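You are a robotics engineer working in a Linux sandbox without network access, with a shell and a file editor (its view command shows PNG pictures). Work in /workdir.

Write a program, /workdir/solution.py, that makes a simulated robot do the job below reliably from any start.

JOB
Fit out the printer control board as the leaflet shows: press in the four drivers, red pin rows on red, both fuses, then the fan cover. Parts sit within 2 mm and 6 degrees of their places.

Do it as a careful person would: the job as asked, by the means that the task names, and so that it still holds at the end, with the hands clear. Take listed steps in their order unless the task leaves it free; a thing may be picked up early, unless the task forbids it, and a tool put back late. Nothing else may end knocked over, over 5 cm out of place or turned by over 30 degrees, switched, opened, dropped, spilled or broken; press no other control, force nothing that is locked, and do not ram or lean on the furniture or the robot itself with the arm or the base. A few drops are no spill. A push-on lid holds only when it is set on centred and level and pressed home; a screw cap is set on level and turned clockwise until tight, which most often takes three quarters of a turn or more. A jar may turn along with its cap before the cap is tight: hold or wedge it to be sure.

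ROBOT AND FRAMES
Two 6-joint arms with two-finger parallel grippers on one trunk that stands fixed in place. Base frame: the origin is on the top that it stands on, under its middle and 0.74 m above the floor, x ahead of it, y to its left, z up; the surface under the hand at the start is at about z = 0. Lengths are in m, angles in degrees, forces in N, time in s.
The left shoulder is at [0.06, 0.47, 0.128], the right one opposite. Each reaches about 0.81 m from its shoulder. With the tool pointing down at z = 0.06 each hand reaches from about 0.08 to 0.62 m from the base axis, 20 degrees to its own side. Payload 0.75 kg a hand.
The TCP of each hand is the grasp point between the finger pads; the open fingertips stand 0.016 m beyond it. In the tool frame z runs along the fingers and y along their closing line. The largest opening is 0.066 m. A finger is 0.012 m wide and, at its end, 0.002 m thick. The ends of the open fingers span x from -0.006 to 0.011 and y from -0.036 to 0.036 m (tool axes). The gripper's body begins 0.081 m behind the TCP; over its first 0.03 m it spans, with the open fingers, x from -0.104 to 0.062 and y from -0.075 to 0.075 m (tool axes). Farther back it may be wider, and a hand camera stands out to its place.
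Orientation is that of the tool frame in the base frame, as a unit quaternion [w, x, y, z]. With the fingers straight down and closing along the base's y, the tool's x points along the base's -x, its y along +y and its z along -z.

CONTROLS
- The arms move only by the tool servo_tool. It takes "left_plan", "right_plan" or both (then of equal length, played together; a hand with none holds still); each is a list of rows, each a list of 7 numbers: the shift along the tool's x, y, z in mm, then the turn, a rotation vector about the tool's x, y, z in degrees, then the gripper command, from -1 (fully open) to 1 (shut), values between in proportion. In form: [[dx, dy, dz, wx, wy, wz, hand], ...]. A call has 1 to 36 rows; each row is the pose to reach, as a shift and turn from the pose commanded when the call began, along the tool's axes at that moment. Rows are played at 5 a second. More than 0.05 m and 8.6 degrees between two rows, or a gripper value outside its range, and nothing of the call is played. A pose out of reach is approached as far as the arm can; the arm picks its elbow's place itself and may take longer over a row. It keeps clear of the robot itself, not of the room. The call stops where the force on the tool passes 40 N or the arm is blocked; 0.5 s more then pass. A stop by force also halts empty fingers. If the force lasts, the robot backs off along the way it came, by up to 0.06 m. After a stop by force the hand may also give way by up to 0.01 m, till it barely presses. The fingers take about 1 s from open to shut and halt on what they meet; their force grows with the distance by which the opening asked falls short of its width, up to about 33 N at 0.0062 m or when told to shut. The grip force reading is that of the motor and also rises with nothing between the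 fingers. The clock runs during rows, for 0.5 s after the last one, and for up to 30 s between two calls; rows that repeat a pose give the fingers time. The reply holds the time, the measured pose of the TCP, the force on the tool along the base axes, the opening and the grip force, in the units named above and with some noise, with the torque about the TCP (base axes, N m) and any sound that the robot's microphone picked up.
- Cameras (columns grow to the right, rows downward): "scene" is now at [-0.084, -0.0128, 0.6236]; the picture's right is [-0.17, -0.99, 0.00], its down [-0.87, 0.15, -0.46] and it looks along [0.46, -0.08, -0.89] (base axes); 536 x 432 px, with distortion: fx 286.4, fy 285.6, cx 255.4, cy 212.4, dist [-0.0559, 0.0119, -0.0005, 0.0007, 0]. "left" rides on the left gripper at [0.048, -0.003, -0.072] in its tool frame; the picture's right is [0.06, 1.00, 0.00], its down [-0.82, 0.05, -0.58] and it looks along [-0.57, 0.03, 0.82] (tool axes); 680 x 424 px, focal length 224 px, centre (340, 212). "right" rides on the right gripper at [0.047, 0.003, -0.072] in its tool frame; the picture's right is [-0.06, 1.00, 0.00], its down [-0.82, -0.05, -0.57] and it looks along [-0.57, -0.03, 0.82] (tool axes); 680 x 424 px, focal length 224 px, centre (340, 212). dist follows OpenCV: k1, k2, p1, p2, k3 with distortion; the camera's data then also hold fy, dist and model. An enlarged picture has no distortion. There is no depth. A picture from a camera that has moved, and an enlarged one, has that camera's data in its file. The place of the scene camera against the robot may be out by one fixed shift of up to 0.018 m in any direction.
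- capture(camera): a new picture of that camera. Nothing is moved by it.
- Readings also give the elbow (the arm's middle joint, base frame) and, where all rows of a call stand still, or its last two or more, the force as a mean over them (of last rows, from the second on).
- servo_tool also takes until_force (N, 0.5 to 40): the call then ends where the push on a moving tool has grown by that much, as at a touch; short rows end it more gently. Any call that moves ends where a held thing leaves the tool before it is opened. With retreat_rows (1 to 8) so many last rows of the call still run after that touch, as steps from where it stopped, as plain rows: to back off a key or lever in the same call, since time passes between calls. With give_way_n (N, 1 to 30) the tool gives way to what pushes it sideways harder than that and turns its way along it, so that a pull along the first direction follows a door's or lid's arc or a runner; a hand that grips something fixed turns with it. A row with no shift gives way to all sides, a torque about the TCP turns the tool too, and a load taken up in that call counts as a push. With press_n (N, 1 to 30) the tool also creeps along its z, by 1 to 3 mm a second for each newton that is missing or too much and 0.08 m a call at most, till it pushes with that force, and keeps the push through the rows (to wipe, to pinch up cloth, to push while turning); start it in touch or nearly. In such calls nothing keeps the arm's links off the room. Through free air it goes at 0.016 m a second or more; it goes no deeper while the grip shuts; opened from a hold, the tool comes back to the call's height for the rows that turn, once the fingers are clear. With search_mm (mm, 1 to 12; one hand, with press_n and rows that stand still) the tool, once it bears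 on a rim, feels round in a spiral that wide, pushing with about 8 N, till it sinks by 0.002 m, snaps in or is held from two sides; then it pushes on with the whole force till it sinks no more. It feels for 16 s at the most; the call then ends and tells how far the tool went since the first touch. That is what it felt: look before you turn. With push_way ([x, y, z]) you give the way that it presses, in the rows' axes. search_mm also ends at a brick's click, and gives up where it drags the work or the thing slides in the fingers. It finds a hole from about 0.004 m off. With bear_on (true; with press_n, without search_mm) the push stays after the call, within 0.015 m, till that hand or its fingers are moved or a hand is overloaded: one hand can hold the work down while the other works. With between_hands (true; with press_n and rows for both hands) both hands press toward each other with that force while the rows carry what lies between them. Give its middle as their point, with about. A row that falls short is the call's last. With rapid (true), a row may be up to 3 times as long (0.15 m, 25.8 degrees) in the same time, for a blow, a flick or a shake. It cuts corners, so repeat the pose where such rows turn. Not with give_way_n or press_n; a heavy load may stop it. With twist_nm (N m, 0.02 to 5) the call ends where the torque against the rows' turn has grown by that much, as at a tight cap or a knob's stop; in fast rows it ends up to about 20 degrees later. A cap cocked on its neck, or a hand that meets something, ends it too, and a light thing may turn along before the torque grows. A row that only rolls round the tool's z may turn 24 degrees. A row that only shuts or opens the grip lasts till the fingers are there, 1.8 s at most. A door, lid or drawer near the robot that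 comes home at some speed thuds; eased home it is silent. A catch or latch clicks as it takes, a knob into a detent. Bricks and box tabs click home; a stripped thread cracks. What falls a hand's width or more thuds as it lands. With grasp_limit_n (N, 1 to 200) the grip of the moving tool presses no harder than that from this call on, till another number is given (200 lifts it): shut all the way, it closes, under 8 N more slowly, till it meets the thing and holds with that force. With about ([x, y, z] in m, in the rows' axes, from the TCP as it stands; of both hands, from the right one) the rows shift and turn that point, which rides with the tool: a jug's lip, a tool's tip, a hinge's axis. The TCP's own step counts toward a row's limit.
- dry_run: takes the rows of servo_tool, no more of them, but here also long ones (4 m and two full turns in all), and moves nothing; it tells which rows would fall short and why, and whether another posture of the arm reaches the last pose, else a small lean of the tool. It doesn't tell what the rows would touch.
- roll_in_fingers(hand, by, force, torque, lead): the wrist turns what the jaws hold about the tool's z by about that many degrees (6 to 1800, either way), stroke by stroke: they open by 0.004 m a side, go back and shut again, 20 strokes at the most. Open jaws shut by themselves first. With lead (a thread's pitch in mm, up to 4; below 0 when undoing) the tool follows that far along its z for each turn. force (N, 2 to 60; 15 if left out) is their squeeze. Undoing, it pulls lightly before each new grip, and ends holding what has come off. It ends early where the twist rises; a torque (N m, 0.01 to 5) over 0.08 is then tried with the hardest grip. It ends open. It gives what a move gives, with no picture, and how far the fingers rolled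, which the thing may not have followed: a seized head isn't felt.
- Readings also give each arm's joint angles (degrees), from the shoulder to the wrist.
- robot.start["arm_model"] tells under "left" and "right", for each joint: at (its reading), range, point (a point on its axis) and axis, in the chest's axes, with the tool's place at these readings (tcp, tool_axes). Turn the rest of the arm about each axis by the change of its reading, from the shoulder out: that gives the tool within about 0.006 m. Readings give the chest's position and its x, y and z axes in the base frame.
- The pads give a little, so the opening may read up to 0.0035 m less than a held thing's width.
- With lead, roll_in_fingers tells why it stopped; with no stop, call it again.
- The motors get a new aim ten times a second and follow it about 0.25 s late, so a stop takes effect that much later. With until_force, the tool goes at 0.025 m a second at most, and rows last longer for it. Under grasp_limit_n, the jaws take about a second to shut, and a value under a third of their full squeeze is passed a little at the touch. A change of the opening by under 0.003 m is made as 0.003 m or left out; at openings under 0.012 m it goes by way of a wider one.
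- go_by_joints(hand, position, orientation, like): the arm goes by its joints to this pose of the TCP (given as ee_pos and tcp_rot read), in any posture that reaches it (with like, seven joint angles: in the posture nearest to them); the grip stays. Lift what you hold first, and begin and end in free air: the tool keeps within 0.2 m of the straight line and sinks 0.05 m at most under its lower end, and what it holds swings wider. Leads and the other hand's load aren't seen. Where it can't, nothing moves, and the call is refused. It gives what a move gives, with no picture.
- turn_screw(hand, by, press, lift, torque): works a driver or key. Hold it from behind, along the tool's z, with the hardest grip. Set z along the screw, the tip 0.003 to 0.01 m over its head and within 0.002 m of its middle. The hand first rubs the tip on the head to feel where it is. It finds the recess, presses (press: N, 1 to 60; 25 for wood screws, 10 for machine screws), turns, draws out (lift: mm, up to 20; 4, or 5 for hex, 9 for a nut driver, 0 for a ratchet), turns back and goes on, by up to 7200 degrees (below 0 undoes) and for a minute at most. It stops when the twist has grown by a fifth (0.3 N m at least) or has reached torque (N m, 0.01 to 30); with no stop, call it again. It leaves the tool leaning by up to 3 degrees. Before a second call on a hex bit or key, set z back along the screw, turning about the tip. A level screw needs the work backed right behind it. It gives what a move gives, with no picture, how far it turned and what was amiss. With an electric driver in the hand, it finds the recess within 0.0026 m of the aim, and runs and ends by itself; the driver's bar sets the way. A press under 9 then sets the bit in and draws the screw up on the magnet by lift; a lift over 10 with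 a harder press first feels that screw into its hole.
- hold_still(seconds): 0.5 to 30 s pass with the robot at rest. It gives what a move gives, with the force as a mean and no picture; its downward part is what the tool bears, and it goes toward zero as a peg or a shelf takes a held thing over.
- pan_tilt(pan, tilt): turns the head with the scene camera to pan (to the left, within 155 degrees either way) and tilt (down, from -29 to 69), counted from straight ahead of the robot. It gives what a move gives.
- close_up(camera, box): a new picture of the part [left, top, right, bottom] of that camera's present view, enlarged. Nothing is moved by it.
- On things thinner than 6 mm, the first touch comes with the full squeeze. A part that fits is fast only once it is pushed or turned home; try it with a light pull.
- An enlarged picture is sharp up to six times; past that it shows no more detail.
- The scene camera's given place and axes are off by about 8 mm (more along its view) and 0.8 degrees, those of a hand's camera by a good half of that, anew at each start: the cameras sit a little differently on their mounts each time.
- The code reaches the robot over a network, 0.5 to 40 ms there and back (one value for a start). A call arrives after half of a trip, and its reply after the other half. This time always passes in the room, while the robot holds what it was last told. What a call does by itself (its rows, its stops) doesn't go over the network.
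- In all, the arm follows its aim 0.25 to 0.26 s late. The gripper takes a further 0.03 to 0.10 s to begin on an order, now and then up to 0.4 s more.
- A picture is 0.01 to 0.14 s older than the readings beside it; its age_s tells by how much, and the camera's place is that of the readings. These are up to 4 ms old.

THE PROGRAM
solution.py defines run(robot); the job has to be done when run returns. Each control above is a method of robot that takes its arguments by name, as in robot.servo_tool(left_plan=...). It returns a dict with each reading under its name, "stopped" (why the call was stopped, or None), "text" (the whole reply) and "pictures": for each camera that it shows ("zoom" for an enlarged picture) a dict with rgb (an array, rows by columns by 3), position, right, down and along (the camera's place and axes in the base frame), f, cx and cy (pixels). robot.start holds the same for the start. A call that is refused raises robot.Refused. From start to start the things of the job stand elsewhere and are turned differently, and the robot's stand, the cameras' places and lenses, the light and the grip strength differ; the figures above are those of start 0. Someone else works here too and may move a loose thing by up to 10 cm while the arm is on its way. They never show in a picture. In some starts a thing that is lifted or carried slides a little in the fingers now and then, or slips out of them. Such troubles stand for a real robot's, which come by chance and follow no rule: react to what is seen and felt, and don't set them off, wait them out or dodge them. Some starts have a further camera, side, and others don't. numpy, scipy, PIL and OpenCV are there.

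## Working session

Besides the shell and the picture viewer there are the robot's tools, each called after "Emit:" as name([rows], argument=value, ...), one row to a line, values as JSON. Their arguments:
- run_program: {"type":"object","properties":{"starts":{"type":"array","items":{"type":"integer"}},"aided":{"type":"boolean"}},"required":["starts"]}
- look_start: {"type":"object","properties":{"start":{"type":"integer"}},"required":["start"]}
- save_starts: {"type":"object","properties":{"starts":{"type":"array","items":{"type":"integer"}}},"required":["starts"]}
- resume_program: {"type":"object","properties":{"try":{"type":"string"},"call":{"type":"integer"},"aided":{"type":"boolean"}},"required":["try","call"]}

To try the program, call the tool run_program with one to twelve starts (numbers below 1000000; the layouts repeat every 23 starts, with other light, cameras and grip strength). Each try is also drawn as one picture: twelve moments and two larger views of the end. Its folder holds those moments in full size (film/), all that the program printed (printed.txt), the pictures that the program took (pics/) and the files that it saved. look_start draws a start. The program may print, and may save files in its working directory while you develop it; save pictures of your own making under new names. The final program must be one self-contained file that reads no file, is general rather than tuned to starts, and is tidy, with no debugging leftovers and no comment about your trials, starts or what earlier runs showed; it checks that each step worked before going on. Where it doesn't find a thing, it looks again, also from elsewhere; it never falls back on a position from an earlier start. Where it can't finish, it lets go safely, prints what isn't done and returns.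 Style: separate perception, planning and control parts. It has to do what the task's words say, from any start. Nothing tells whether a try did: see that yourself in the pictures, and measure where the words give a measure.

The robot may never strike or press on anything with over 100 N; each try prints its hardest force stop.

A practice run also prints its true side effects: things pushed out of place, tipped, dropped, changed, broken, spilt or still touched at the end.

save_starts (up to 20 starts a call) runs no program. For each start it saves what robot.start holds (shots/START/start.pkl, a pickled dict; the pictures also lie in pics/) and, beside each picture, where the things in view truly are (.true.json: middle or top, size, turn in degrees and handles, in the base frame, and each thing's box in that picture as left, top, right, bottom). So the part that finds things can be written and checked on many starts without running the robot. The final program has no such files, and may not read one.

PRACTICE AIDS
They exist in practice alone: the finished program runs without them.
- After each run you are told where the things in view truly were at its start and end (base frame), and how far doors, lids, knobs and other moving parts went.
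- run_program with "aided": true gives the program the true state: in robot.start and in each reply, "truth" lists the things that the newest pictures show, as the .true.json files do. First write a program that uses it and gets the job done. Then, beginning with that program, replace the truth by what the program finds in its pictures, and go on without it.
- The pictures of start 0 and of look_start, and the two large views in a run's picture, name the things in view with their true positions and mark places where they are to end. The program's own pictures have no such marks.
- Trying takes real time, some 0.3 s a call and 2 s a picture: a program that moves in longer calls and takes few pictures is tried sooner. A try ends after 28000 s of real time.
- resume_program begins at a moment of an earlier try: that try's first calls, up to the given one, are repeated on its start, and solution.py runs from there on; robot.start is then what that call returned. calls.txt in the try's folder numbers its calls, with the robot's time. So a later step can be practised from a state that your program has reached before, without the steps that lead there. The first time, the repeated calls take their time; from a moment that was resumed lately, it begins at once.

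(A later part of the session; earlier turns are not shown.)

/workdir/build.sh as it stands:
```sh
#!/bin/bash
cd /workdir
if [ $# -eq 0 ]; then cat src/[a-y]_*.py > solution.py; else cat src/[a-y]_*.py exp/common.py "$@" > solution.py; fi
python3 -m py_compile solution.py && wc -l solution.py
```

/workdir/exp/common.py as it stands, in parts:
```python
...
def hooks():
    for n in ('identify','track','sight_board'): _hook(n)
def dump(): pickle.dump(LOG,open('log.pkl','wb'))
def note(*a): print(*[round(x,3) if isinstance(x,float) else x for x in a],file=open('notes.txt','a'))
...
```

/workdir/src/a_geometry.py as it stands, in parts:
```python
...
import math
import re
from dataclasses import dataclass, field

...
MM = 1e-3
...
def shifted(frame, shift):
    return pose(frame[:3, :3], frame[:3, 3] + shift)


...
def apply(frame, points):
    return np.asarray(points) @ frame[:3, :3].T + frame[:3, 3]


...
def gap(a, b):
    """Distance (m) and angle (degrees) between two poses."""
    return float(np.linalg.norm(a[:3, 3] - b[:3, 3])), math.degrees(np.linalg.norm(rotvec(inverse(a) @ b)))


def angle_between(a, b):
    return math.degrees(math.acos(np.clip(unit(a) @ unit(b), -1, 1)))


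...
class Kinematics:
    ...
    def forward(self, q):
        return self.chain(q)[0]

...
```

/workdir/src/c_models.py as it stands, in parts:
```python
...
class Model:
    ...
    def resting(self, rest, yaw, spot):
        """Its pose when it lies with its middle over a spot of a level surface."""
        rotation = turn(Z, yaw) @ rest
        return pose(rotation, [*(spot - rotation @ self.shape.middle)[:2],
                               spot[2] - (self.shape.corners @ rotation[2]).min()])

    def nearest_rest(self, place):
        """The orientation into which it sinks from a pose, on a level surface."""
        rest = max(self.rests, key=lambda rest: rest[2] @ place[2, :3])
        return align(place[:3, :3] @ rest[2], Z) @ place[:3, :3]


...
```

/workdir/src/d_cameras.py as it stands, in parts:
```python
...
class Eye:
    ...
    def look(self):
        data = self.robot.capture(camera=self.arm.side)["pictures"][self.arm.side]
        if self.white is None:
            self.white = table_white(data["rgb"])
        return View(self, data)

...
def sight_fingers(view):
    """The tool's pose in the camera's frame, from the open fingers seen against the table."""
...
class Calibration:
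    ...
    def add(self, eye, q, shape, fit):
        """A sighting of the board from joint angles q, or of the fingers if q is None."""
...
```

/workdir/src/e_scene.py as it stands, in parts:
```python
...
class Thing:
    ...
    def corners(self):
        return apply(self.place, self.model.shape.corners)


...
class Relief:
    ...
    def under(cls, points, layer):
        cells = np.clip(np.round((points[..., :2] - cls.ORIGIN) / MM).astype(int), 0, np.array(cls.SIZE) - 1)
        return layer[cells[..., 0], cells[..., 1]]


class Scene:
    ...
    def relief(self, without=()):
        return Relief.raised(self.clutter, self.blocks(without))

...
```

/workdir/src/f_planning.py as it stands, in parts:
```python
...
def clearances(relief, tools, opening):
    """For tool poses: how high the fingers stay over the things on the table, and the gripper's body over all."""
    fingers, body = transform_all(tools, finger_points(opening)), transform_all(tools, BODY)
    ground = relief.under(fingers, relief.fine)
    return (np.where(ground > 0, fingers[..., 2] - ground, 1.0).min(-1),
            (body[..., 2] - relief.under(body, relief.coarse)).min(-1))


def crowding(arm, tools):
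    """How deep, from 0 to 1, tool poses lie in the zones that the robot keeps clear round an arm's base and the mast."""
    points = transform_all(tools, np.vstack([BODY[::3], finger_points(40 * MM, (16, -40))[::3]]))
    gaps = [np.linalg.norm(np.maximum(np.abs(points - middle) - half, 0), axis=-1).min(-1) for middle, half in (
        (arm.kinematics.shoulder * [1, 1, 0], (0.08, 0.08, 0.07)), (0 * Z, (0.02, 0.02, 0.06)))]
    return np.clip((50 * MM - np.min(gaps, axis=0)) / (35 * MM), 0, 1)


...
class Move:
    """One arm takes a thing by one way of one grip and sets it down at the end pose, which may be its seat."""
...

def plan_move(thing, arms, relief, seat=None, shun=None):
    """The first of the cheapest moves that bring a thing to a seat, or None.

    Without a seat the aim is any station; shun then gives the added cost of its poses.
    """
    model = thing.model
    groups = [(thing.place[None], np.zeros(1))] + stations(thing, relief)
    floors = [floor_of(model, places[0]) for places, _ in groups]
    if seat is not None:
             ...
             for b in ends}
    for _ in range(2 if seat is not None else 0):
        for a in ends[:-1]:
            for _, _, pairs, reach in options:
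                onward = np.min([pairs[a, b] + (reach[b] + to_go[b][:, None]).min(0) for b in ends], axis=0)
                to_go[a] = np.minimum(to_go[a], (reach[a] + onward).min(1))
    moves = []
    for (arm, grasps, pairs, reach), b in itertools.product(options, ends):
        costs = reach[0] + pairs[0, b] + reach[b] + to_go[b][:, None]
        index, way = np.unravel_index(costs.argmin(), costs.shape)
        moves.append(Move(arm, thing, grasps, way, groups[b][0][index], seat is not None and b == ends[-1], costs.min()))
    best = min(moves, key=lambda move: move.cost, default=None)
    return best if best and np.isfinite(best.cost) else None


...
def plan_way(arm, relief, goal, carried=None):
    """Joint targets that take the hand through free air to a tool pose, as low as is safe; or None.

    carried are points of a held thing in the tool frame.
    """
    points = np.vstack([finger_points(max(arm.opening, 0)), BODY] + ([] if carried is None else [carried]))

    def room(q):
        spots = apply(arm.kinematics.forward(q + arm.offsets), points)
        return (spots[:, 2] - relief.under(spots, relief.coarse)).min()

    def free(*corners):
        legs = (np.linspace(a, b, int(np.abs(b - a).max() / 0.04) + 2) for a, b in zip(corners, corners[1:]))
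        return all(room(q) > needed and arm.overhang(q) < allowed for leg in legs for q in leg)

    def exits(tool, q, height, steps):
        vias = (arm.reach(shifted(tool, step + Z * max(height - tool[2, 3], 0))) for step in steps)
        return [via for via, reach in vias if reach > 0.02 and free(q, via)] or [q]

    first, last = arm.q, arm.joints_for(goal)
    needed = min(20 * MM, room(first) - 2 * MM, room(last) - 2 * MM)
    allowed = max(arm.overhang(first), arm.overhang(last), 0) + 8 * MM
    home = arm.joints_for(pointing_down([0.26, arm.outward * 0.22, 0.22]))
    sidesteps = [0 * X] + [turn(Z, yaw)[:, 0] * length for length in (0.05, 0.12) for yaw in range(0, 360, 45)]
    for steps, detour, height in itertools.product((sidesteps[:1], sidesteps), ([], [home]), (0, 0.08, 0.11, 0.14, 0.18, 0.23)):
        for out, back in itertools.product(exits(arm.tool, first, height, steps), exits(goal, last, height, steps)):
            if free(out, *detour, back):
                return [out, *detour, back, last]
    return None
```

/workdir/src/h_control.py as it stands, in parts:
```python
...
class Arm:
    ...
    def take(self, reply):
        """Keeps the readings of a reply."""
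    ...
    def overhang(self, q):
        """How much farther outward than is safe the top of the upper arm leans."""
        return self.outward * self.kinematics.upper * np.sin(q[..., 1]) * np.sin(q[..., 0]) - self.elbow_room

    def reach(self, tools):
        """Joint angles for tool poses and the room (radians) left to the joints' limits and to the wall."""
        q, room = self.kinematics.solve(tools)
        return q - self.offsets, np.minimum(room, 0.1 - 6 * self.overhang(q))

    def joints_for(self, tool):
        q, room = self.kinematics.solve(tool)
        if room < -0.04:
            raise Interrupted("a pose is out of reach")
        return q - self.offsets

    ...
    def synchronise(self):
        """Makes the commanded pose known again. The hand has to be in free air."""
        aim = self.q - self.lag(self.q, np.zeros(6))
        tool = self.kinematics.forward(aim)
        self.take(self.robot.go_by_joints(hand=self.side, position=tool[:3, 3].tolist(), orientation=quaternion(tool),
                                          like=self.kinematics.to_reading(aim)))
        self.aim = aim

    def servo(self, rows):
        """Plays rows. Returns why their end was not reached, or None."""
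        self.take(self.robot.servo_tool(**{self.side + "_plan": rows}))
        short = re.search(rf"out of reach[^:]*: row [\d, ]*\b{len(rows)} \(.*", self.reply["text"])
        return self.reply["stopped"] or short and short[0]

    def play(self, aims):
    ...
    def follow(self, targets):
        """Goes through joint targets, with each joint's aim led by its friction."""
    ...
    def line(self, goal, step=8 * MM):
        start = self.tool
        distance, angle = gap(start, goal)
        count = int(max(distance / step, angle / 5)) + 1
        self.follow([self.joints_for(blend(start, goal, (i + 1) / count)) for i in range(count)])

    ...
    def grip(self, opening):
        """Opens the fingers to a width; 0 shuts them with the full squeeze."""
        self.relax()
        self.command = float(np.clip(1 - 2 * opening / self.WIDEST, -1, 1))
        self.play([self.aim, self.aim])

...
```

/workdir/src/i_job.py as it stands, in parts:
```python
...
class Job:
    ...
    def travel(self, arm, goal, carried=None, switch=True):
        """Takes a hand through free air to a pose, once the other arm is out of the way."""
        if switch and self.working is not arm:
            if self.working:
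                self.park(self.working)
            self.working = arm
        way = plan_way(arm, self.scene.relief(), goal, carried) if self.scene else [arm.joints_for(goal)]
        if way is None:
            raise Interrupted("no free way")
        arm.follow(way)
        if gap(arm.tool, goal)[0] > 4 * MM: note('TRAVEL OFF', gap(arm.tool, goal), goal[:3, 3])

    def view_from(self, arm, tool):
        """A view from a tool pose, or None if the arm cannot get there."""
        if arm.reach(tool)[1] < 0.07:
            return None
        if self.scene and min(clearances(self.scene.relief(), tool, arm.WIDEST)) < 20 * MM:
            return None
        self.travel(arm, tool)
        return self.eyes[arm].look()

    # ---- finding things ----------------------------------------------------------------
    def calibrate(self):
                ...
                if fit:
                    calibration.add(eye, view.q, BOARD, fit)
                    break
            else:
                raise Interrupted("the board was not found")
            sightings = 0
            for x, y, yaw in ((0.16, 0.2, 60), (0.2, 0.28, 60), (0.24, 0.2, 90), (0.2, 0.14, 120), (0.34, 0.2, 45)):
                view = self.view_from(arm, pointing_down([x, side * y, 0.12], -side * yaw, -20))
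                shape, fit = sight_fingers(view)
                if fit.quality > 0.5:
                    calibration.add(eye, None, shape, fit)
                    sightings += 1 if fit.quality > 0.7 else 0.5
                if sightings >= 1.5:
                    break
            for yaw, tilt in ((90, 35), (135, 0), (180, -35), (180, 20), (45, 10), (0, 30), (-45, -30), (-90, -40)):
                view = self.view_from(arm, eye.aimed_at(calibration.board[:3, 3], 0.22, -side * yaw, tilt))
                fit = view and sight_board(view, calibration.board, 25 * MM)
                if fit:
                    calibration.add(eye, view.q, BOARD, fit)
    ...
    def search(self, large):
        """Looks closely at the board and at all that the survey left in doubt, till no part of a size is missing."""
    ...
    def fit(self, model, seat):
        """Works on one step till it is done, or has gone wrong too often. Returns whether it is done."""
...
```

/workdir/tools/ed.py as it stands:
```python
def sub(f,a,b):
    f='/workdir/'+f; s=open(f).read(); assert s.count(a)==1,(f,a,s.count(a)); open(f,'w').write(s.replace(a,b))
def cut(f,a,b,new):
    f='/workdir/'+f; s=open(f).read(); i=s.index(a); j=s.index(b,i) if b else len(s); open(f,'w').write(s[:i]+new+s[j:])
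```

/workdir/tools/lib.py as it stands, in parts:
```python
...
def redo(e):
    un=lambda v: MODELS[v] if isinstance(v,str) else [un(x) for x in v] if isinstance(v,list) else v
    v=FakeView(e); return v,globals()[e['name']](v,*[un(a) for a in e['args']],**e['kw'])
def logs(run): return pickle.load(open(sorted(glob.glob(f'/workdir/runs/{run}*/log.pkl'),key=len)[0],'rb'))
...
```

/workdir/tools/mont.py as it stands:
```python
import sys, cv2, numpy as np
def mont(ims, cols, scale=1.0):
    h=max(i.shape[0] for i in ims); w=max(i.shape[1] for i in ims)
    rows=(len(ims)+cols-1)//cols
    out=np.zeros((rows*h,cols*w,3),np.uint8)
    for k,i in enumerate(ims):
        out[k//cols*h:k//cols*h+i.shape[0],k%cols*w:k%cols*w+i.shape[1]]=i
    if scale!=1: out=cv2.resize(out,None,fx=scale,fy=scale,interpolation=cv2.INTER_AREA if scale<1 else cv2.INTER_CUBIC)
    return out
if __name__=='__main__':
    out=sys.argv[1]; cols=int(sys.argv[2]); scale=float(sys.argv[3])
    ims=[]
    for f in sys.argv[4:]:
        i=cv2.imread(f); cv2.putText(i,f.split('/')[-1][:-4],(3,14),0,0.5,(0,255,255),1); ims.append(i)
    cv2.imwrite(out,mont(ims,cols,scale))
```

```bash
cd /workdir && cat src/c_models.py
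```

```text
# ======================================================================================
# Perception: what the things look like (mm)
# ======================================================================================

def span(middle, half):
    return middle - half, middle + half


TIP = np.array([3.4, 0.0, 16.0]) * MM     # the middle of the fingers' end, in the tool frame


def finger_blocks(opening, grown=0.0):
    """The two fingers in the tool frame."""
    half, g = opening / MM / 2, grown
    blocks = []
    for s in (-1, 1):
        tip, knuckle, root = ((s * (half - g), s * (half + thick + g)) for thick in (0.64, 17.3, 22.0))
        blocks.append(("finger", (-0.5 - g, 9.35 + g), tip, (16 + g, -24), (-7.5 - g, 17.7 + g), knuckle))
        blocks.append(("finger?", (-7.5 - g, 17.7 + g), knuckle, (-24, -56), (-14 - g, 25 + g), root))
        blocks.append(("finger?", (-10, 23), (s * (half + 4), s * (half + 60)), (-36, -54), (-45, 40), None))
    return blocks


def driver_blocks(colour):
    """Pin rows along x, the red one at +y; z = 0 is where the headers sit on the socket."""
    length = span(0, 10.17)
    blocks = [(colour, length, span(0, 7.6), (2.5, 4.07)), ("dark?", span(0, 6.8), span(0, 3.6), (4.07, 15.5))]
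    blocks += [(colour, span(0, 7.0), span(y, 0.6), (4.07, 16.0)) for y in (-4.2, -1.4, 1.4, 4.2)]
    for stripe, s in (("red", 1), ("blue", -1)):
        blocks += [(stripe, length, (s * 5.2, s * 7.6), heights) for heights in ((0, 2.5), (4.07, 5.3))]
        blocks += [("gold", span((i - 3.5) * 2.54, 0.45), span(s * 6.35, 0.45), (-6.0, 0)) for i in range(8)]
    return blocks


def fuse_blocks(colour):
    """Blades side by side along y; z = 0 is where the body sits on the socket."""
    blocks = [(colour, span(0, 2.0), span(0, 9.0), (0, 10.25)), (colour, span(0, 2.55), span(0, 9.55), (10.25, 12.2))]
    for s in (1, -1):
        blocks.append(("metal", span(0, 0.45), (s * 1.95, s * 7.25), (-5.25, 0)))
        blocks.append(("metal", span(0, 0.45), (s * 1.95, s * 7.25), (-5.25, -6.5), span(0, 0.2), (s * 2.65, s * 6.55)))
    return blocks


def cover_blocks():
    """A bridge along y with the fan on top; z = 0 is the underside of its feet."""
    width = span(0, 24.0)
    blocks = [("red", width, span(0, 88.0), (44, 48)), ("dark", span(0, 20), span(0, 20), (48, 58))]
    for y in (-83, 83):
        blocks += [("red", width, span(y, 5.0), (16, 44)), ("red", width, span(y, 6.5), (0, 16))]
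    return blocks


DRIVER_SOCKETS = [(18.0, y, 19.1) for y in (48, 16, -16, -48)]
FUSE_SOCKETS = [(-34.0, y, 19.0) for y in (45, 5)]
COVER_SEAT = (18.0, 0.0, 3.5)


def board_blocks():
    """The origin is on the table under the middle of the base plate; the fuse sockets are toward -x."""
    pcb = 10.6
    blocks = [("metal", span(0, 61.7), span(0, 93.7), (0, 3.5)), ("dark", span(0, 51.8), span(0, 74.75), (9.0, pcb)),
              ("green", (-49.9, -40.1), (-64.0, -46.1), (pcb, 21.3)), ("dark?", span(-28, 4), (-64, -47), (pcb, 22))]
    for (x, y, top), label in zip(DRIVER_SOCKETS, ("white", "white", "purple", "green")):
        blocks += [(label, (-9.6, 1.6), span(y, 9.1), (pcb, pcb + 0.02)),
                   ("white", (42.15, 48.05), span(y, 6.2), (pcb, 17.3)),
                   ("dark?", span(x, 12.4), span(y, 7.24), (pcb, top - 1.3))]
        for stripe, s in (("red", 1), ("blue", -1)):
            rail = (y + s * 7.25, y + s * 9.9)
            blocks += [(stripe, span(x, 10.1), rail, (top - 1.2, top), span(x, 10.1), (y + s * 8.0, y + s * 9.9)),
                       (stripe + "?", span(x, 10.1), rail, (pcb, top - 1.2)),
                       ("dark?", (x + s * 10.1, x + s * 12.4), span(y, 9.9), (pcb, top))]
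    blocks += [("dark", span(x, 4.1), span(y, 10.85), (pcb, top)) for x, y, top in FUSE_SOCKETS]
    return blocks + [("metal?", span(COVER_SEAT[0], 3), span(y, 3), (3.5, 15.8)) for y in (-83, 83)]


BOARD = Shape(board_blocks(), 3.0)


def robot_blocks(shoulders):
    """The corners, in the base frame, of the camera's mast and of the arms' bases. Each is a stack of round pillars."""
    pillars = [((0, 0), radius, top) for radius, top in ((50, 15), (40, 50), (24, 800))]
    pillars += [(shoulder, radius, top) for shoulder in shoulders for radius, top in ((104, 25), (72, 85), (52, 170))]
    return np.vstack([apply(pose(turn(Z, yaw), [*spot[:2], 0]),
                            np.array(Shape.block_corners(span(0, radius), span(0, 0.42 * radius), (0, top))) * MM)
                      for spot, radius, top in pillars for yaw in (0, 45, 90, 135)])


@dataclass(frozen=True)
class Grip:
    """Two opposite faces to pinch (mm): normal axis (0 or 1), distance, the opening with which to come,
    the faces' extent, and how low the fingers may go."""
    axis: int
    width: float
    opening: float
    across: tuple
    heights: tuple
    lowest: float = -99.0


@dataclass(eq=False)
class Model:
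    """A sort of part. rests are the ways it lies on a table; from each of its landings it settles safely into one."""
    name: str
    colour: str
    shape: Shape
    rests: list
    landings: list
    grips: list
    symmetric: bool     # the same when turned half round
    lead_in: float      # how far above its seat it first meets the board
    catch: float        # how far above its seat it is safely in, and only a firm push takes it farther

    @property
    def large(self):
        return self.shape.radius > 40 * MM

    @property
    def slender(self):
        """Whether it would tip over under a push from above."""
        return np.ptp(self.shape.corners[:, 0]) < 0.5 * self.shape.corners[:, 2].max()

    def resting(self, rest, yaw, spot):
        """Its pose when it lies with its middle over a spot of a level surface."""
        rotation = turn(Z, yaw) @ rest
        return pose(rotation, [*(spot - rotation @ self.shape.middle)[:2],
                               spot[2] - (self.shape.corners @ rotation[2]).min()])

    def nearest_rest(self, place):
        """The orientation into which it sinks from a pose, on a level surface."""
        rest = max(self.rests, key=lambda rest: rest[2] @ place[2, :3])
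        return align(place[:3, :3] @ rest[2], Z) @ place[:3, :3]


def driver(colour):
    rests = [np.eye(3), turn(X, -105), turn(X, 105), turn(Y, 105), turn(Y, -105), turn(X, 180)]
    grips = [Grip(0, 14.0, 27, span(0, 4.8), (5.0, 16.0), 5.8), Grip(1, 9.6, 22, span(0, 7.0), (6.0, 16.0), 6.8)]
    landings = [turn(X, angle) for angle in (14, -14, 105, -105)]
    shape = Shape(driver_blocks(colour), 0.7)
    return Model(colour + " driver", colour, shape, rests, landings, grips, False, 6 * MM, 3 * MM)


def fuse(colour):
    rests = [turn(Y, 87), turn(Y, -87), turn(X, 87), turn(X, 180)]
    grips = [Grip(1, 18.0, 28, span(0, 2.0), (0.0, 10.0)), Grip(0, 4.0, 15, span(0, 8.0), (0.0, 10.0))]
    shape = Shape(fuse_blocks(colour), 0.7)
    return Model(colour + " fuse", colour, shape, rests, rests[:2], grips, True, 6.5 * MM, 4.4 * MM)


def cover():
    rests = [np.eye(3), turn(Y, 90), turn(Y, -90), turn(Y, 180)]
    grips = [Grip(1, 40.0, 53, span(0, 14.0), (48.0, 58.0), 49.0), Grip(0, 48.0, 61, span(0, 8.0), (44.0, 48.0))]
    return Model("fan cover", "red", Shape(cover_blocks(), 2.5), rests, rests[:3], grips, True, 12.5 * MM, 2.5 * MM)


WHITE_DRIVER, PURPLE_DRIVER, GREEN_DRIVER = driver("white"), driver("purple"), driver("green")
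RED_FUSE, BLUE_FUSE = fuse("red"), fuse("blue")
COVER = cover()

# The leaflet's steps: what goes where on the board
STEPS = [(label, model, pose(None, np.array(seat) * MM)) for label, model, seat in zip(
    ("driver X", "driver Y", "driver Z", "driver E", "10 A fuse", "15 A fuse", "fan cover"),
    (WHITE_DRIVER, WHITE_DRIVER, PURPLE_DRIVER, GREEN_DRIVER, RED_FUSE, BLUE_FUSE, COVER),
    DRIVER_SOCKETS + FUSE_SOCKETS + [COVER_SEAT])]
```

```bash
cd /workdir && head -5 runs/039_start0/calls.txt | cut -c1-300; grep -il "out of reach" runs/03[4-9]*/calls.txt runs/03[4-9]*/printed.txt runs/03[4-9]*/notes.txt 2>/dev/null; grep -h "TRAVEL OFF" runs/039*/notes.txt | cut -c1-120 | head -30; cat tools/brief.py
```

```text
1 0.7 s go_by_joints
2 1.4 s servo_tool
3 2.4 s servo_tool
4 3.1 s go_by_joints
5 3.8 s servo_tool
runs/037_start1/printed.txt
runs/039_start7/printed.txt
runs/039_start7/notes.txt
TRAVEL OFF (0.013423052528049359, 0.29669615560955503) [0.22 0.42 0.07]
TRAVEL OFF (0.016726461122799685, 1.2538387379899658) [0.43 0.39 0.07]
TRAVEL OFF (0.017847609449578437, 0.7972038011541771) [0.38 0.42 0.06]
TRAVEL OFF (0.018502229574296966, 0.9659386966928241) [0.38 0.34 0.07]
TRAVEL OFF (0.018715256749050675, 1.0469175823833108) [0.33 0.37 0.06]
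TRAVEL OFF (0.0204721396889568, 1.1905918580758816) [0.05 0.07 0.06]
TRAVEL OFF (0.017242768466560716, 1.100077438602237) [0.27 0.42 0.2 ]
TRAVEL OFF (0.01992008015106527, 1.0767989928711115) [0.51 0.38 0.06]
TRAVEL OFF (0.017025129304556273, 0.9892467378925784) [0.34 0.38 0.06]
TRAVEL OFF (0.023074017864607332, 1.1380744304536574) [0.5  0.05 0.06]
TRAVEL OFF (0.01848309386915037, 1.3426431393774765) [0.3  0.24 0.07]
TRAVEL OFF (0.017514845659261192, 0.987054010777485) [0.34 0.28 0.06]
TRAVEL OFF (0.018891183076613666, 0.8550944149052531) [0.29 0.12 0.19]
TRAVEL OFF (0.018249403554709557, 1.1532033091800364) [0.29 0.26 0.19]
TRAVEL OFF (0.019794089314319807, 0.7454364925699533) [0.4  0.12 0.19]
TRAVEL OFF (0.0210074951199105, 1.4280573106742402) [0.3  0.12 0.19]
TRAVEL OFF (0.018692631460501513, 1.1828008326332768) [ 0.17 -0.02  0.19]
TRAVEL OFF (0.016190837573739236, 1.0541170156185853) [0.27 0.42 0.2 ]
TRAVEL OFF (0.02040615452888517, 0.6749749635839184) [0.46 0.24 0.06]
TRAVEL OFF (0.017900539752446685, 1.042751031718659) [0.38 0.24 0.06]
TRAVEL OFF (0.017581210028775624, 0.9653269331895944) [0.4  0.24 0.06]
TRAVEL OFF (0.0207255775476427, 1.2044383631830278) [0.36 0.24 0.08]
TRAVEL OFF (0.015404844512654739, 0.9330884354550832) [0.22 0.42 0.07]
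TRAVEL OFF (0.015297777349117029, 0.9928966244563088) [0.38 0.43 0.06]
TRAVEL OFF (0.01607870978937553, 0.9756969037818108) [0.43 0.39 0.07]
TRAVEL OFF (0.017879702001662535, 1.062737679336463) [0.49 0.31 0.06]
TRAVEL OFF (0.018956941721880553, 0.6570279565199079) [0.54 0.27 0.07]
TRAVEL OFF (0.01953071079051644, 1.0538631730973749) [0.49 0.33 0.06]
TRAVEL OFF (0.015805749501523362, 0.652335021920624) [0.33 0.38 0.06]
TRAVEL OFF (0.015400919875215531, 0.5396398356487542) [0.37 0.39 0.08]
import sys,glob,re
for run in sys.argv[1:]:
    for d in sorted(glob.glob(f'/workdir/runs/{run}*')):
        try: L=open(d+'/notes.txt').read().splitlines()
        except: print(d,'no notes'); continue
        picks=sum(l.startswith('pick miss') for l in L); ins=[l for l in L if l.startswith('insert')]
        done=[l for l in L if l.startswith('DONE')]
        print('==',d.split('/')[-1],'picks',picks,'inserts',len(ins),'presses',sum(l.startswith('press') for l in L),'done',len(done),done[-1].split()[-1] if done else '', 'doubts',sum(l.startswith('doubt') for l in L))
        for i,l in enumerate(L):
            if l.startswith('TROUBLE') or l.startswith('PICK'):
                j=max([k for k in range(i) if ' cost ' in L[k] or L[k].startswith('DONE')] or [0])
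                print('  ',i+1,l.replace('; the commanded pose is now the measured one','')[:130],'|',L[j][:90],'|',L[i-1][:12])
            elif l.startswith('survey [\''): print('  ',i+1,l[:l.index(']')+1])
```

```bash
cd /workdir && cat src/d_cameras.py | head -120; cat tools/lib.py
```

```text
# ======================================================================================
# Perception: the hand cameras, the board, and calibration of the arms against it
# ======================================================================================

def camera_pose(data):
    axes = np.column_stack([data["right"], data["down"], data["along"]])
    return pose(Rotation.from_matrix(axes).as_matrix(), data["position"])


def table_white(rgb):
    """White as bright as the table, from a picture in which the table is the commonest bright colour."""
    colours = rgb[:260:3, ::3].reshape(-1, 3).astype(np.float32) + 1
    colours = colours[colours.sum(1) > 0.5 * np.median(colours.sum(1))]
    tints = np.log(colours[:, ::2] / colours[:, 1:2])
    distances = np.linalg.norm(tints - np.log(TABLE_TINT[::2] / TABLE_TINT[1]), axis=1)
    chosen = distances < 0.3
    for _ in range(5):
        chosen = np.linalg.norm(tints - np.median(tints[chosen] if chosen.any() else tints, 0), axis=1) < 0.12
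    return np.median(colours[chosen], 0) / TABLE_TINT


def fill_outline(canvas, pixels, value):
    corners = np.round(np.clip(pixels, -30000, 30000) * 8).astype(np.int32)
    cv2.fillConvexPoly(canvas, cv2.convexHull(corners), value, shift=3)


class Eye:
    """The camera on one hand. mount is its calibrated pose in the tool frame."""

    def __init__(self, robot, arm):
        self.robot, self.arm = robot, arm
        self.read_mount = inverse(arm.read_tool) @ camera_pose(robot.start["pictures"][arm.side])
        self.mount = self.read_mount
        self.white = None

    def look(self):
        data = self.robot.capture(camera=self.arm.side)["pictures"][self.arm.side]
        if self.white is None:
            self.white = table_white(data["rgb"])
        return View(self, data)

    def joints(self, data):
        return self.arm.kinematics.solve(camera_pose(data) @ inverse(self.read_mount))[0]

    def aimed_at(self, point, distance, yaw, tilt):
        """The tool pose from which a point is seen at a distance, above the fingertips."""
        tool = pointing_down(point, yaw, tilt)
        return shifted(tool, -tool[:3, :3] @ (self.read_mount[:3, 3] + distance * unit([-0.2, 0, 1])))


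class View:
    """A picture from one posture of an arm. While the arm stays there, parts of it can be enlarged."""

    def __init__(self, eye, data):
        self.eye, self.picture, self.q = eye, Picture(data, eye.white), eye.joints(data)
        self.screens = [(Shape(finger_blocks(eye.arm.opening, 0.5), 20), np.eye(4))]

    @property
    def tool(self):
        return self.eye.arm.kinematics.forward(self.q + self.eye.arm.offsets)

    @property
    def camera(self):
        return self.tool @ self.eye.mount

    def past(self, shape, place):
        """The same view, knowing that a shape at a pose of the base frame may stand in the way."""
        view = copy.copy(self)
        view.screens = self.screens + [(shape, inverse(self.tool) @ place)]
        return view

    def hidden(self, points):
        """Which of these points (camera frame) the fingers or other screens stand in front of."""
        return np.any([shape.hides(inverse(self.eye.mount) @ place, points) for shape, place in self.screens], axis=0)

    def pixels(self, points):
        """Where points of the base frame lie in the picture, and which of them it shows."""
        local = apply(inverse(self.camera), np.reshape(points, (-1, 3)))
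        pixels = self.picture.project(local)
        shown = self.picture.holds(pixels) & (local[:, 2] > 0.01)
        shown[shown] = ~self.hidden(local[shown])
        return pixels.reshape(np.shape(points)[:-1] + (2,)), shown.reshape(np.shape(points)[:-1])

    def on_plane(self, pixels, height):
        """The points of a level plane that are seen at these pixels."""
        rays = self.picture.rays(pixels) @ self.camera[:3, :3].T
        return self.camera[:3, 3] + rays * (height - self.camera[2, 3]) / np.minimum(rays[..., 2:], -1e-3)

    def enlarge(self, points, border=0.0):
        """A close-up that takes in these points of the base frame, with a border (m) around them."""
        local = apply(inverse(self.camera), np.reshape(points, (-1, 3)))
        pixels = np.clip(self.picture.project(local), 0, self.picture.size)
        extent = np.ptp(pixels, axis=0) + 2 * border * self.picture.f / max(local[:, 2].mean(), 0.03)
        size = self.picture.size * np.clip(np.max(extent / self.picture.size), 1 / 6, 0.95)
        corner = np.clip((pixels.min(0) + pixels.max(0) - size) / 2, 0, self.picture.size - size)
        box = np.round(np.concatenate([corner, corner + size])).astype(int).tolist()
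        data = self.eye.robot.close_up(camera=self.eye.arm.side, box=box)["pictures"]["zoom"]
        self.q = self.eye.joints(data)
        return Picture(data, self.eye.white)

    def outline(self, blocks, border, picture=None):
        """The pixels of a picture that blocks (corners in the base frame) cover, with a border."""
        picture = picture or self.picture
        mask = np.zeros(picture.rgb.shape[:2], np.uint8)
        for corners in apply(inverse(self.camera), np.reshape(blocks, (-1, 8, 3))):
            if corners[:, 2].min() > 0.005:
                fill_outline(mask, picture.project(corners), 1)
        return cv2.dilate(mask, np.ones((2 * border + 1,) * 2)) > 0

    def accounted(self, picture):
        """The pixels of a picture that show the fingers, or the screens' colours where these belong."""
        mask = self.outline(self.fingers, 0, picture)
        for shape, place in self.screens[1:]:
            for colour in set(shape.materials) - {"dark", "metal"}:
                blocks = apply(self.tool @ place, shape.blocks[np.array(shape.materials) == colour])
                mask |= self.outline(blocks, 3, picture) & (picture.likeness(colour) > 0.5)
        return mask

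import os,sys,glob,pickle
sys.path.insert(0,'/workdir/tools')
from mont import mont
for _f in sorted(glob.glob('/workdir/src/[a-y]_*.py')): exec(compile(open(_f).read(),_f,'exec'),globals())
exec(open('/workdir/exp/common.py').read(),globals())
import json
def load(path):
    d=json.load(open(path[:-4]+'.json')); d['rgb']=cv2.imread(path)[:,:,::-1]; return d
MODELS={m.name:m for _,m,_ in STEPS}
class FakeView(View):
    def __init__(s,e):
        s.e=e; s.picture=Picture(dict(rgb=cv2.imdecode(e['jpg'],1),f=e['f'],cx=e['centre'][0]+.5,cy=e['centre'][1]+.5),e['white'])
        s.eye=type('E',(),dict(mount=e['mount'])); s.screens=[(Shape(finger_blocks(e['opening'],0.5),20),np.eye(4))]
        for shp,T in e['held']: s.screens.append((([m.shape for m in MODELS.values() if m.name==shp or m.shape.blocks.shape==shp]+[BOARD])[0],T))
    camera=property(lambda s:s.e['camera']); tool=property(lambda s:s.e['camera']@inverse(s.e['mount']))
    def enlarge(s,*a): return s.picture
def redo(e):
    un=lambda v: MODELS[v] if isinstance(v,str) else [un(x) for x in v] if isinstance(v,list) else v
    v=FakeView(e); return v,globals()[e['name']](v,*[un(a) for a in e['args']],**e['kw'])
def logs(run): return pickle.load(open(sorted(glob.glob(f'/workdir/runs/{run}*/log.pkl'),key=len)[0],'rb'))
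def overlay(e,text=''):
    v=FakeView(e); r=e['result']; im=np.clip(v.picture.rgb[:,:,::-1]*170,0,255).astype(np.uint8).copy()
    if r is not None:
        sh,T=(MODELS[r[0]].shape,r[1]) if e['name']=='identify' else (BOARD,r) if e['name']=='sight_board' else (MODELS[e['args'][0]].shape,r)
        draw(sh,inverse(v.camera)@T,v.picture,im,hidden=v.hidden)
    return label(im,f"{text} {e['name'][:5]} t={e['t']:.0f}")
def load_scene(run):
    d=pickle.load(open(sorted(glob.glob(f'/workdir/runs/{run}*/scene.pkl'),key=len)[0],'rb'))
    robot=type('R',(),dict(start=d['start'])); arms=[]
    for side,off,room in d['arms']:
        a=Arm(robot,side); a.offsets=off; a.elbow_room=room; arms.append(a)
    sc=Scene(d['board'],robot_blocks([a.kinematics.shoulder for a in arms])); sc.clutter=d['clutter'].astype(np.float32); sc.loose=[Thing(MODELS[n],p) for n,p in d['loose']]
    sc.seated=[Thing(MODELS[n],p) for n,p in d.get('seated',[])]
    return sc,arms
```

```bash
cd /workdir && cat > /tmp/e1.py <<'EOF'
exec(open('/workdir/tools/ed.py').read())
sub('src/h_control.py','''        """Plays rows. Returns why their end was not reached, or None."""
        self.take(self.robot.servo_tool(**{self.side + "_plan": rows}))
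        short = re.search(rf"out of reach[^:]*: row [\\d, ]*\\b{len(rows)} \\(.*", self.reply["text"])
        return self.reply["stopped"] or short and short[0]
''','''        """Plays rows. Returns why they were not followed, or None."""
        self.take(self.robot.servo_tool(**{self.side + "_plan": rows}))
        return self.reply["stopped"] or ("out of reach" if "out of reach" in self.reply["text"] else None)
''')
sub('src/a_geometry.py','import re\n','')
sub('src/i_job.py','''        if gap(arm.tool, goal)[0] > 4 * MM: note('TRAVEL OFF', gap(arm.tool, goal), goal[:3, 3])
''','''        if gap(arm.tool, goal)[0] > 11 * MM:
            note('TRAVEL OFF', gap(arm.tool, goal), goal[:3, 3])
            arm.synchronise()
            arm.follow(way[-1:])
''')
sub('src/i_job.py','''        if arm.reach(tool)[1] < 0.07:
            return None
        if self.scene and min(clearances(self.scene.relief(), tool, arm.WIDEST)) < 20 * MM:
            return None
        self.travel(arm, tool)
        return self.eyes[arm].look()
''','''        if arm.reach(tool)[1] < 0.07 or crowding(arm, tool) > 0:
            return None
        if self.scene and min(clearances(self.scene.relief(), tool, arm.WIDEST)) < 20 * MM:
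            return None
        try:
            self.travel(arm, tool)
        except Interrupted as trouble:
            print(f"Leaving out a view: {trouble}")
            return None
        return self.eyes[arm].look()
''')
sub('src/f_planning.py','''        spots = apply(arm.kinematics.forward(q + arm.offsets), points)
        return (spots[:, 2] - relief.under(spots, relief.coarse)).min()

    def free(*corners):
        legs = (np.linspace(a, b, int(np.abs(b - a).max() / 0.04) + 2) for a, b in zip(corners, corners[1:]))
        return all(room(q) > needed and arm.overhang(q) < allowed for leg in legs for q in leg)
''','''        spots = apply(arm.kinematics.forward(q + arm.offsets), points)
        return (spots[:, 2] - relief.under(spots, relief.coarse)).min()

    def crowded(q):
        return crowding(arm, arm.kinematics.forward(q + arm.offsets))

    def free(*corners):
        legs = (np.linspace(a, b, int(np.abs(b - a).max() / 0.04) + 2) for a, b in zip(corners, corners[1:]))
        return all(room(q) > needed and arm.overhang(q) < allowed and crowded(q) < tight for leg in legs for q in leg)
''')
sub('src/f_planning.py','''    home = arm.joints_for(''','''    tight = max(crowded(first), crowded(last)) + 0.3
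    home = arm.joints_for(''')
sub('src/f_planning.py','''def plan_move(thing, arms''','''def lies_free(thing, relief):
    """Whether a thing lies in one of its rests on the bare table, where its pose can be seen beyond doubt."""
    model = thing.model
    return (relief.under(apply(thing.place, model.shape.edge_points), relief.fine).max() == 0
            and angle_between(model.nearest_rest(thing.place)[2], thing.place[2, :3]) < 8
            and thing.corners[:, 2].min() < 3 * MM)


def plan_move(thing, arms''')
sub('src/f_planning.py','''        costs = reach[0] + pairs[0, b] + reach[b] + to_go[b][:, None]
        index, way = np.unravel_index(costs.argmin(), costs.shape)
        moves.append(Move(arm, thing, grasps, way, groups[b][0][index], seat is not None and b == ends[-1], costs.min()))
''','''        seating = seat is not None and b == ends[-1]
        costs = reach[0] + pairs[0, b] + reach[b] + to_go[b][:, None] + 5 * (seating and not lies_free(thing, relief))
        index, way = np.unravel_index(costs.argmin(), costs.shape)
        moves.append(Move(arm, thing, grasps, way, groups[b][0][index], seating, costs.min()))
''')
EOF
python3 /tmp/e1.py; grep -n "re\.\(search\|match\)" src/*.py; head -30 src/a_geometry.py; cat dev/plan.py | head -30
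```

```text
import copy
import functools
import itertools
import math
from dataclasses import dataclass, field

import cv2
import numpy as np
from scipy import ndimage
from scipy.optimize import least_squares
from scipy.spatial.transform import Rotation

MM = 1e-3
X, Y, Z = np.eye(3)


class Interrupted(Exception):
    """A step did not go as planned; the job looks again and plans anew."""


# ======================================================================================
# Geometry: poses are 4x4 matrices, lengths are in metres, angles in radians
# ======================================================================================

def unit(v):
    v = np.asarray(v, float)
    return v / (np.linalg.norm(v, axis=-1, keepdims=True) + 1e-12)


def rot(vector):
exec(open('/workdir/tools/lib.py').read())
sc,arms=load_scene(sys.argv[1])
for label_,model,seat in STEPS:
    things=[t for t in sc.loose if t.model is model]
    for n in range(4):
        ms=[plan_move(t,arms,sc.relief([t]),sc.board@seat) for t in things]
        m=min(filter(None,ms),key=lambda m:m.cost,default=None)
        print(label_,m and tell(m.thing),tellm(m))
        if m is None: break
        m.thing.place=m.end
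        if m.seating: sc.loose.remove(m.thing); sc.seated.append(m.thing); break
```

```bash
cd /workdir && cat > /tmp/e2.py <<'EOF'
exec(open('/workdir/tools/ed.py').read())
sub('src/i_job.py','''                shape, fit = sight_fingers(view)
                if fit.quality > 0.5:
''','''                shape, fit = sight_fingers(view) if view else (None, None)
                if fit and fit.quality > 0.5:
''')
EOF
python3 /tmp/e2.py
cat > dev/regress.py <<'EOF'
exec(open('/workdir/tools/lib.py').read())
import time
for run in sys.argv[1:]:
    L=logs(run); n=bad=0; t0=time.time()
    for i,e in enumerate(L):
        if e['name']=='sight_board' or e['kw'].get('any_pose') or (e['name']=='identify' and len(e['args'])>2 and e['args'][2]): continue
        v,r=redo(e); old=e['result']; n+=1
        if e['name']=='identify': new=r and (r.model.name,r.place); a=old and old[1]; b=new and new[1]
        else: a,b=old,r
        if (a is None)!=(b is None): print(run,i,e['name'],'old',a is not None,'new',b is not None); bad+=1
        elif a is not None:
            d,ang=gap(a,b)
            if d>0.7*MM or (ang>2.5 and ang<175): print(run,i,e['name'],e['args'][0] if e['name']=='track' else old[0],round(d*1000,1),round(ang,1)); bad+=1
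    print(run,n,'calls',bad,'differ',round(time.time()-t0),'s')
EOF
(python3 dev/regress.py 039_start0 039_start10 > /tmp/r1.txt 2>&1 &  python3 dev/regress.py 039_start2 039_start7 > /tmp/r2.txt 2>&1; wait); cat /tmp/r1.txt /tmp/r2.txt; for r in 039_start1 039_start7; do python3 dev/plan.py $r 2>&1 | head -12; done
```

```text
039_start0 44 calls 0 differ 14 s
039_start10 53 track blue fuse 1.2 3.9
039_start10 44 calls 1 differ 18 s
039_start2 43 calls 0 differ 16 s
039_start7 60 calls 0 differ 24 s
driver X None no plan
driver Y None no plan
driver Z None no plan
driver E None no plan
10 A fuse None no plan
15 A fuse None no plan
fan cover faC(361,134,24.0;171,90) right grip1 tilt -34->56 to faC(230,-340,29.0;120,0) cost 2.36
fan cover faC(230,-340,29.0;120,0) right grip1 tilt 12->12 to SEAT cost 1.10
driver X whD(111,-2,7.5;175,105) right grip0 tilt 21->21 to whD(200,-310,7.5;20,105) cost 3.87
driver X whD(200,-310,7.5;20,105) right grip0 tilt -37->54 to whD(280,-380,12.3;0,14) cost 2.44
driver X whD(280,-380,12.3;0,14) right grip0 tilt -6->-6 to whD(280,-380,12.3;140,14) cost 2.22
driver X whD(280,-380,12.3;140,14) right grip0 tilt -6->-6 to whD(280,-380,12.3;0,14) cost 2.22
driver Y whD(280,-380,12.3;0,14) right grip0 tilt -6->-6 to whD(250,-300,12.3;0,14) cost 2.20
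driver Y whD(250,-300,12.3;0,14) right grip0 tilt -6->-6 to whD(250,-300,12.3;-140,14) cost 2.20
driver Y whD(250,-300,12.3;-140,14) right grip0 tilt -6->-6 to whD(250,-300,12.3;0,14) cost 2.20
driver Y whD(250,-300,12.3;0,14) right grip0 tilt -6->-6 to whD(250,-300,12.3;-140,14) cost 2.20
driver Z puD(420,-126,7.5;10,105) right grip0 tilt -33->58 to puD(330,-380,12.3;0,14) cost 2.71
driver Z puD(330,-380,12.3;0,14) right grip0 tilt -6->-6 to puD(330,-380,12.3;40,14) cost 2.20
driver Z puD(330,-380,12.3;40,14) right grip0 tilt -6->-6 to puD(330,-380,12.3;0,14) cost 2.20
driver Z puD(330,-380,12.3;0,14) right grip0 tilt -6->-6 to puD(330,-380,12.3;40,14) cost 2.20
```

```bash
cd /workdir && python3 - <<'EOF'
s=open('dev/plan.py').read()
s=s.replace("m.thing.place=m.end\n","m.thing.place=m.end\n        if not m.seating: m.thing.place=model.resting(model.nearest_rest(m.end),0,m.thing.middle*[1,1,0])\n")
open('dev/plan.py','w').write(s)
EOF
python3 dev/plan.py 039_start7 2>&1 | head -22
cat > exp/drop.py <<'EOF'
_run=run
_insert=Job.insert
DROPPED=set()
WHICH={'white driver','green driver','red fuse','blue fuse','fan cover'}
_rng=np.random.default_rng(int(time.time())%1000)
def _drop(self,move):
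    name=move.thing.model.name
    if name in WHICH and name not in DROPPED:
        DROPPED.add(name)
        arm=move.arm
        shift=np.array([_rng.uniform(-0.03,0.02),_rng.uniform(-0.03,0.03),0.0])
        arm.line(shifted(arm.tool,shift))
        arm.grip(arm.WIDEST); arm.grip(0)
        note('DROPPED',name,shift*1000)
    return _insert(self,move)
Job.insert=_drop
def run(robot):
    hooks()
    try: _run(robot)
    finally: dump()
EOF
./build.sh exp/drop.py
```

```text
driver X whD(111,-2,7.5;175,105) right grip0 tilt 21->21 to whD(200,-310,7.5;20,105) cost 3.87
driver X whD(200,-310,7.5;20,105) right grip0 tilt -37->54 to whD(280,-380,12.3;0,14) cost 2.44
driver X whD(280,-380,11.0;0,0) right grip0 tilt 16->16 to SEAT cost 1.14
driver Y None no plan
driver Z puD(420,-126,7.5;10,105) right grip0 tilt -33->58 to puD(250,-300,12.3;-120,14) cost 2.71
driver Z puD(250,-300,11.0;-120,0) right grip0 tilt 8->8 to SEAT cost 1.14
driver E grD(372,-131,7.5;-92,105) right grip0 tilt -1->-1 to grD(250,-300,7.5;40,105) cost 3.53
driver E grD(250,-300,7.5;40,105) right grip0 tilt -37->54 to grD(250,-300,12.3;-120,14) cost 2.42
driver E grD(250,-300,11.0;-120,0) right grip0 tilt 12->12 to SEAT cost 1.11
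10 A fuse reF(421,-15,2.2;-32,87) right grip1 tilt 25->25 to reF(250,-300,2.2;140,87) cost 4.81
10 A fuse reF(250,-300,2.2;140,87) right grip1 tilt -43->44 to SEAT cost 2.95
15 A fuse blF(190,-197,7.0;-20,108) right grip1 tilt -19->5 to blF(260,-380,2.2;40,87) cost 4.22
15 A fuse blF(260,-380,2.2;40,87) right grip1 tilt -43->44 to SEAT cost 2.95
fan cover faC(194,202,24.0;157,90) left grip1 tilt 46->-44 to faC(150,130,29.0;0,0) cost 2.78
fan cover faC(150,130,29.0;0,0) left grip1 tilt 12->12 to SEAT cost 1.10
2135 solution.py
```

Emit:
run_program(starts=[3,6])

```text
start 3: the program ran to its end; ended at 2519 s after 1795 calls; force stops 0; side effects: none; picture: runs/040_start3/film.png
truly, at the start (base frame, m): white motor driver middle [0.223, -0.111, 0.008], turned 71.0 degrees; white motor driver middle [0.36, -0.209, 0.008], turned 7.0 degrees; purple motor driver middle [0.398, -0.023, 0.008], turned -105.0 degrees; green motor driver middle [0.221, -0.276, 0.008], turned -83.0 degrees; red blade fuse middle [0.427, -0.147, 0.002], turned -61.0 degrees; blue blade fuse middle [0.148, -0.136, 0.002], turned 0.0 degrees; fan cover middle [0.206, 0.16, 0.024], turned 20.0 degrees; yellow air duct middle [0.364, 0.231, 0.011], turned -90.0 degrees; fuse holder middle [0.235, -0.198, 0.006], turned -90.0 degrees; green air duct middle [0.42, 0.241, 0.011], turned -90.0 degrees; control board leaflet middle [0.574, -0.142, 0.133], turned -82.0 degrees; fan shroud middle [0.39, 0.31, 0.023], turned -90.0 degrees; carriage front plate middle [0.27, 0.325, 0.014], turned -90.0 degrees; hot end middle [0.403, 0.375, 0.011], turned -90.0 degrees; hot end clamp middle [0.425, 0.44, 0.013], turned -90.0 degrees; wheel spacer middle [0.217, 0.449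, 0.005], turned 90.0 degrees
truly, at the end (base frame, m): white motor driver middle [0.328, 0.018, 0.025], turned -90.0 degrees; white motor driver middle [0.328, -0.014, 0.025], turned -90.0 degrees; purple motor driver middle [0.328, -0.046, 0.025], turned -90.0 degrees; green motor driver middle [0.328, -0.078, 0.025], turned -90.0 degrees; red blade fuse middle [0.276, 0.015, 0.022], turned -90.0 degrees; blue blade fuse middle [0.276, -0.025, 0.022], turned -90.0 degrees; fan cover middle [0.328, -0.03, 0.034], turned 90.0 degrees; wheel spacer middle [0.217, 0.449, 0.005], turned 90.0 degrees; wheel spacer middle [0.217, 0.493, 0.005], turned 90.0 degrees; carriage front plate middle [0.27, 0.325, 0.014], turned -90.0 degrees; carriage back plate middle [0.31, 0.515, 0.027], turned -90.0 degrees; wheel spacer middle [0.217, 0.537, 0.005], turned 90.0 degrees; hot end middle [0.403, 0.375, 0.011], turned -90.0 degrees; hot end clamp middle [0.425, 0.44, 0.013], turned -90.0 degrees; fan shroud middle [0.39, 0.31, 0.023], turned -90.0 degrees; wheel spacer middle [0.217, 0.581, 0.005], turned 90.0 degrees
Looking again: the white driver is not in the fingers
Looking again: the green driver is not in the fingers
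Looking again: the green driver cannot be reached
Looking again: the green driver cannot be reached
Looking again: the green driver cannot be reached
Looking again: the red fuse is not in the fingers
Looking again: the blue fuse is not in the fingers
Looking again: the fan cover is not in the fingers
All parts are pressed home.

start 6: the program ran to its end; ended at 1193 s after 897 calls; force stops 0; side effects: none; picture: runs/040_start6/film.png
truly, at the start (base frame, m): white motor driver middle [0.317, -0.173, 0.008], turned -134.0 degrees; white motor driver middle [0.395, -0.279, 0.008], turned -34.0 degrees; purple motor driver middle [0.187, -0.107, 0.008], turned -50.0 degrees; green motor driver middle [0.382, -0.198, 0.008], turned 88.0 degrees; red blade fuse middle [0.141, -0.193, 0.002], turned -176.0 degrees; blue blade fuse middle [0.309, 0.115, 0.002], turned 35.0 degrees; fan cover middle [0.192, 0.118, 0.024], turned -173.0 degrees; fuse holder middle [0.235, -0.198, 0.006], turned -90.0 degrees; yellow air duct middle [0.364, 0.231, 0.011], turned -90.0 degrees; control board leaflet middle [0.582, -0.043, 0.133], turned -93.0 degrees; green air duct middle [0.42, 0.241, 0.011], turned -90.0 degrees; fan shroud middle [0.39, 0.31, 0.023], turned -90.0 degrees; carriage front plate middle [0.27, 0.325, 0.014], turned -90.0 degrees; hot end middle [0.403, 0.375, 0.011], turned -90.0 degrees
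truly, at the end (base frame, m): white motor driver middle [0.328, -0.014, 0.025], turned -89.0 degrees; white motor driver middle [0.328, 0.018, 0.025], turned -90.0 degrees; purple motor driver middle [0.328, -0.046, 0.025], turned -90.0 degrees; green motor driver middle [0.296, -0.095, 0.023], turned 151.0 degrees; red blade fuse middle [0.141, -0.193, 0.002], turned -176.0 degrees; blue blade fuse middle [0.309, 0.115, 0.002], turned 35.0 degrees; fan cover middle [0.192, 0.118, 0.024], turned -173.0 degrees; wheel spacer middle [0.217, 0.449, 0.005], turned 90.0 degrees; wheel spacer middle [0.217, 0.493, 0.005], turned 90.0 degrees; carriage front plate middle [0.27, 0.325, 0.014], turned -90.0 degrees; carriage back plate middle [0.31, 0.515, 0.027], turned -90.0 degrees; wheel spacer middle [0.217, 0.537, 0.005], turned 90.0 degrees; hot end middle [0.403, 0.375, 0.011], turned -90.0 degrees; hot end clamp middle [0.425, 0.44, 0.013], turned -90.0 degrees; fan shroud middle [0.39, 0.31, 0.023], turned -90.0 degrees; wheel spacer middle [0.217, 0.581, 0.005], turned 90.0 degrees
Looking again: the white driver is not in the fingers
Looking again: the green driver is not in the fingers
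Looking again: the green driver cannot be reached
Looking again: the green driver cannot be reached
Looking again: the green driver cannot be reached
Looking again: the green driver cannot be reached
Looking again: the green driver cannot be reached
Looking again: the green driver cannot be reached
Not done: driver E, 10 A fuse, 15 A fuse, fan cover
```

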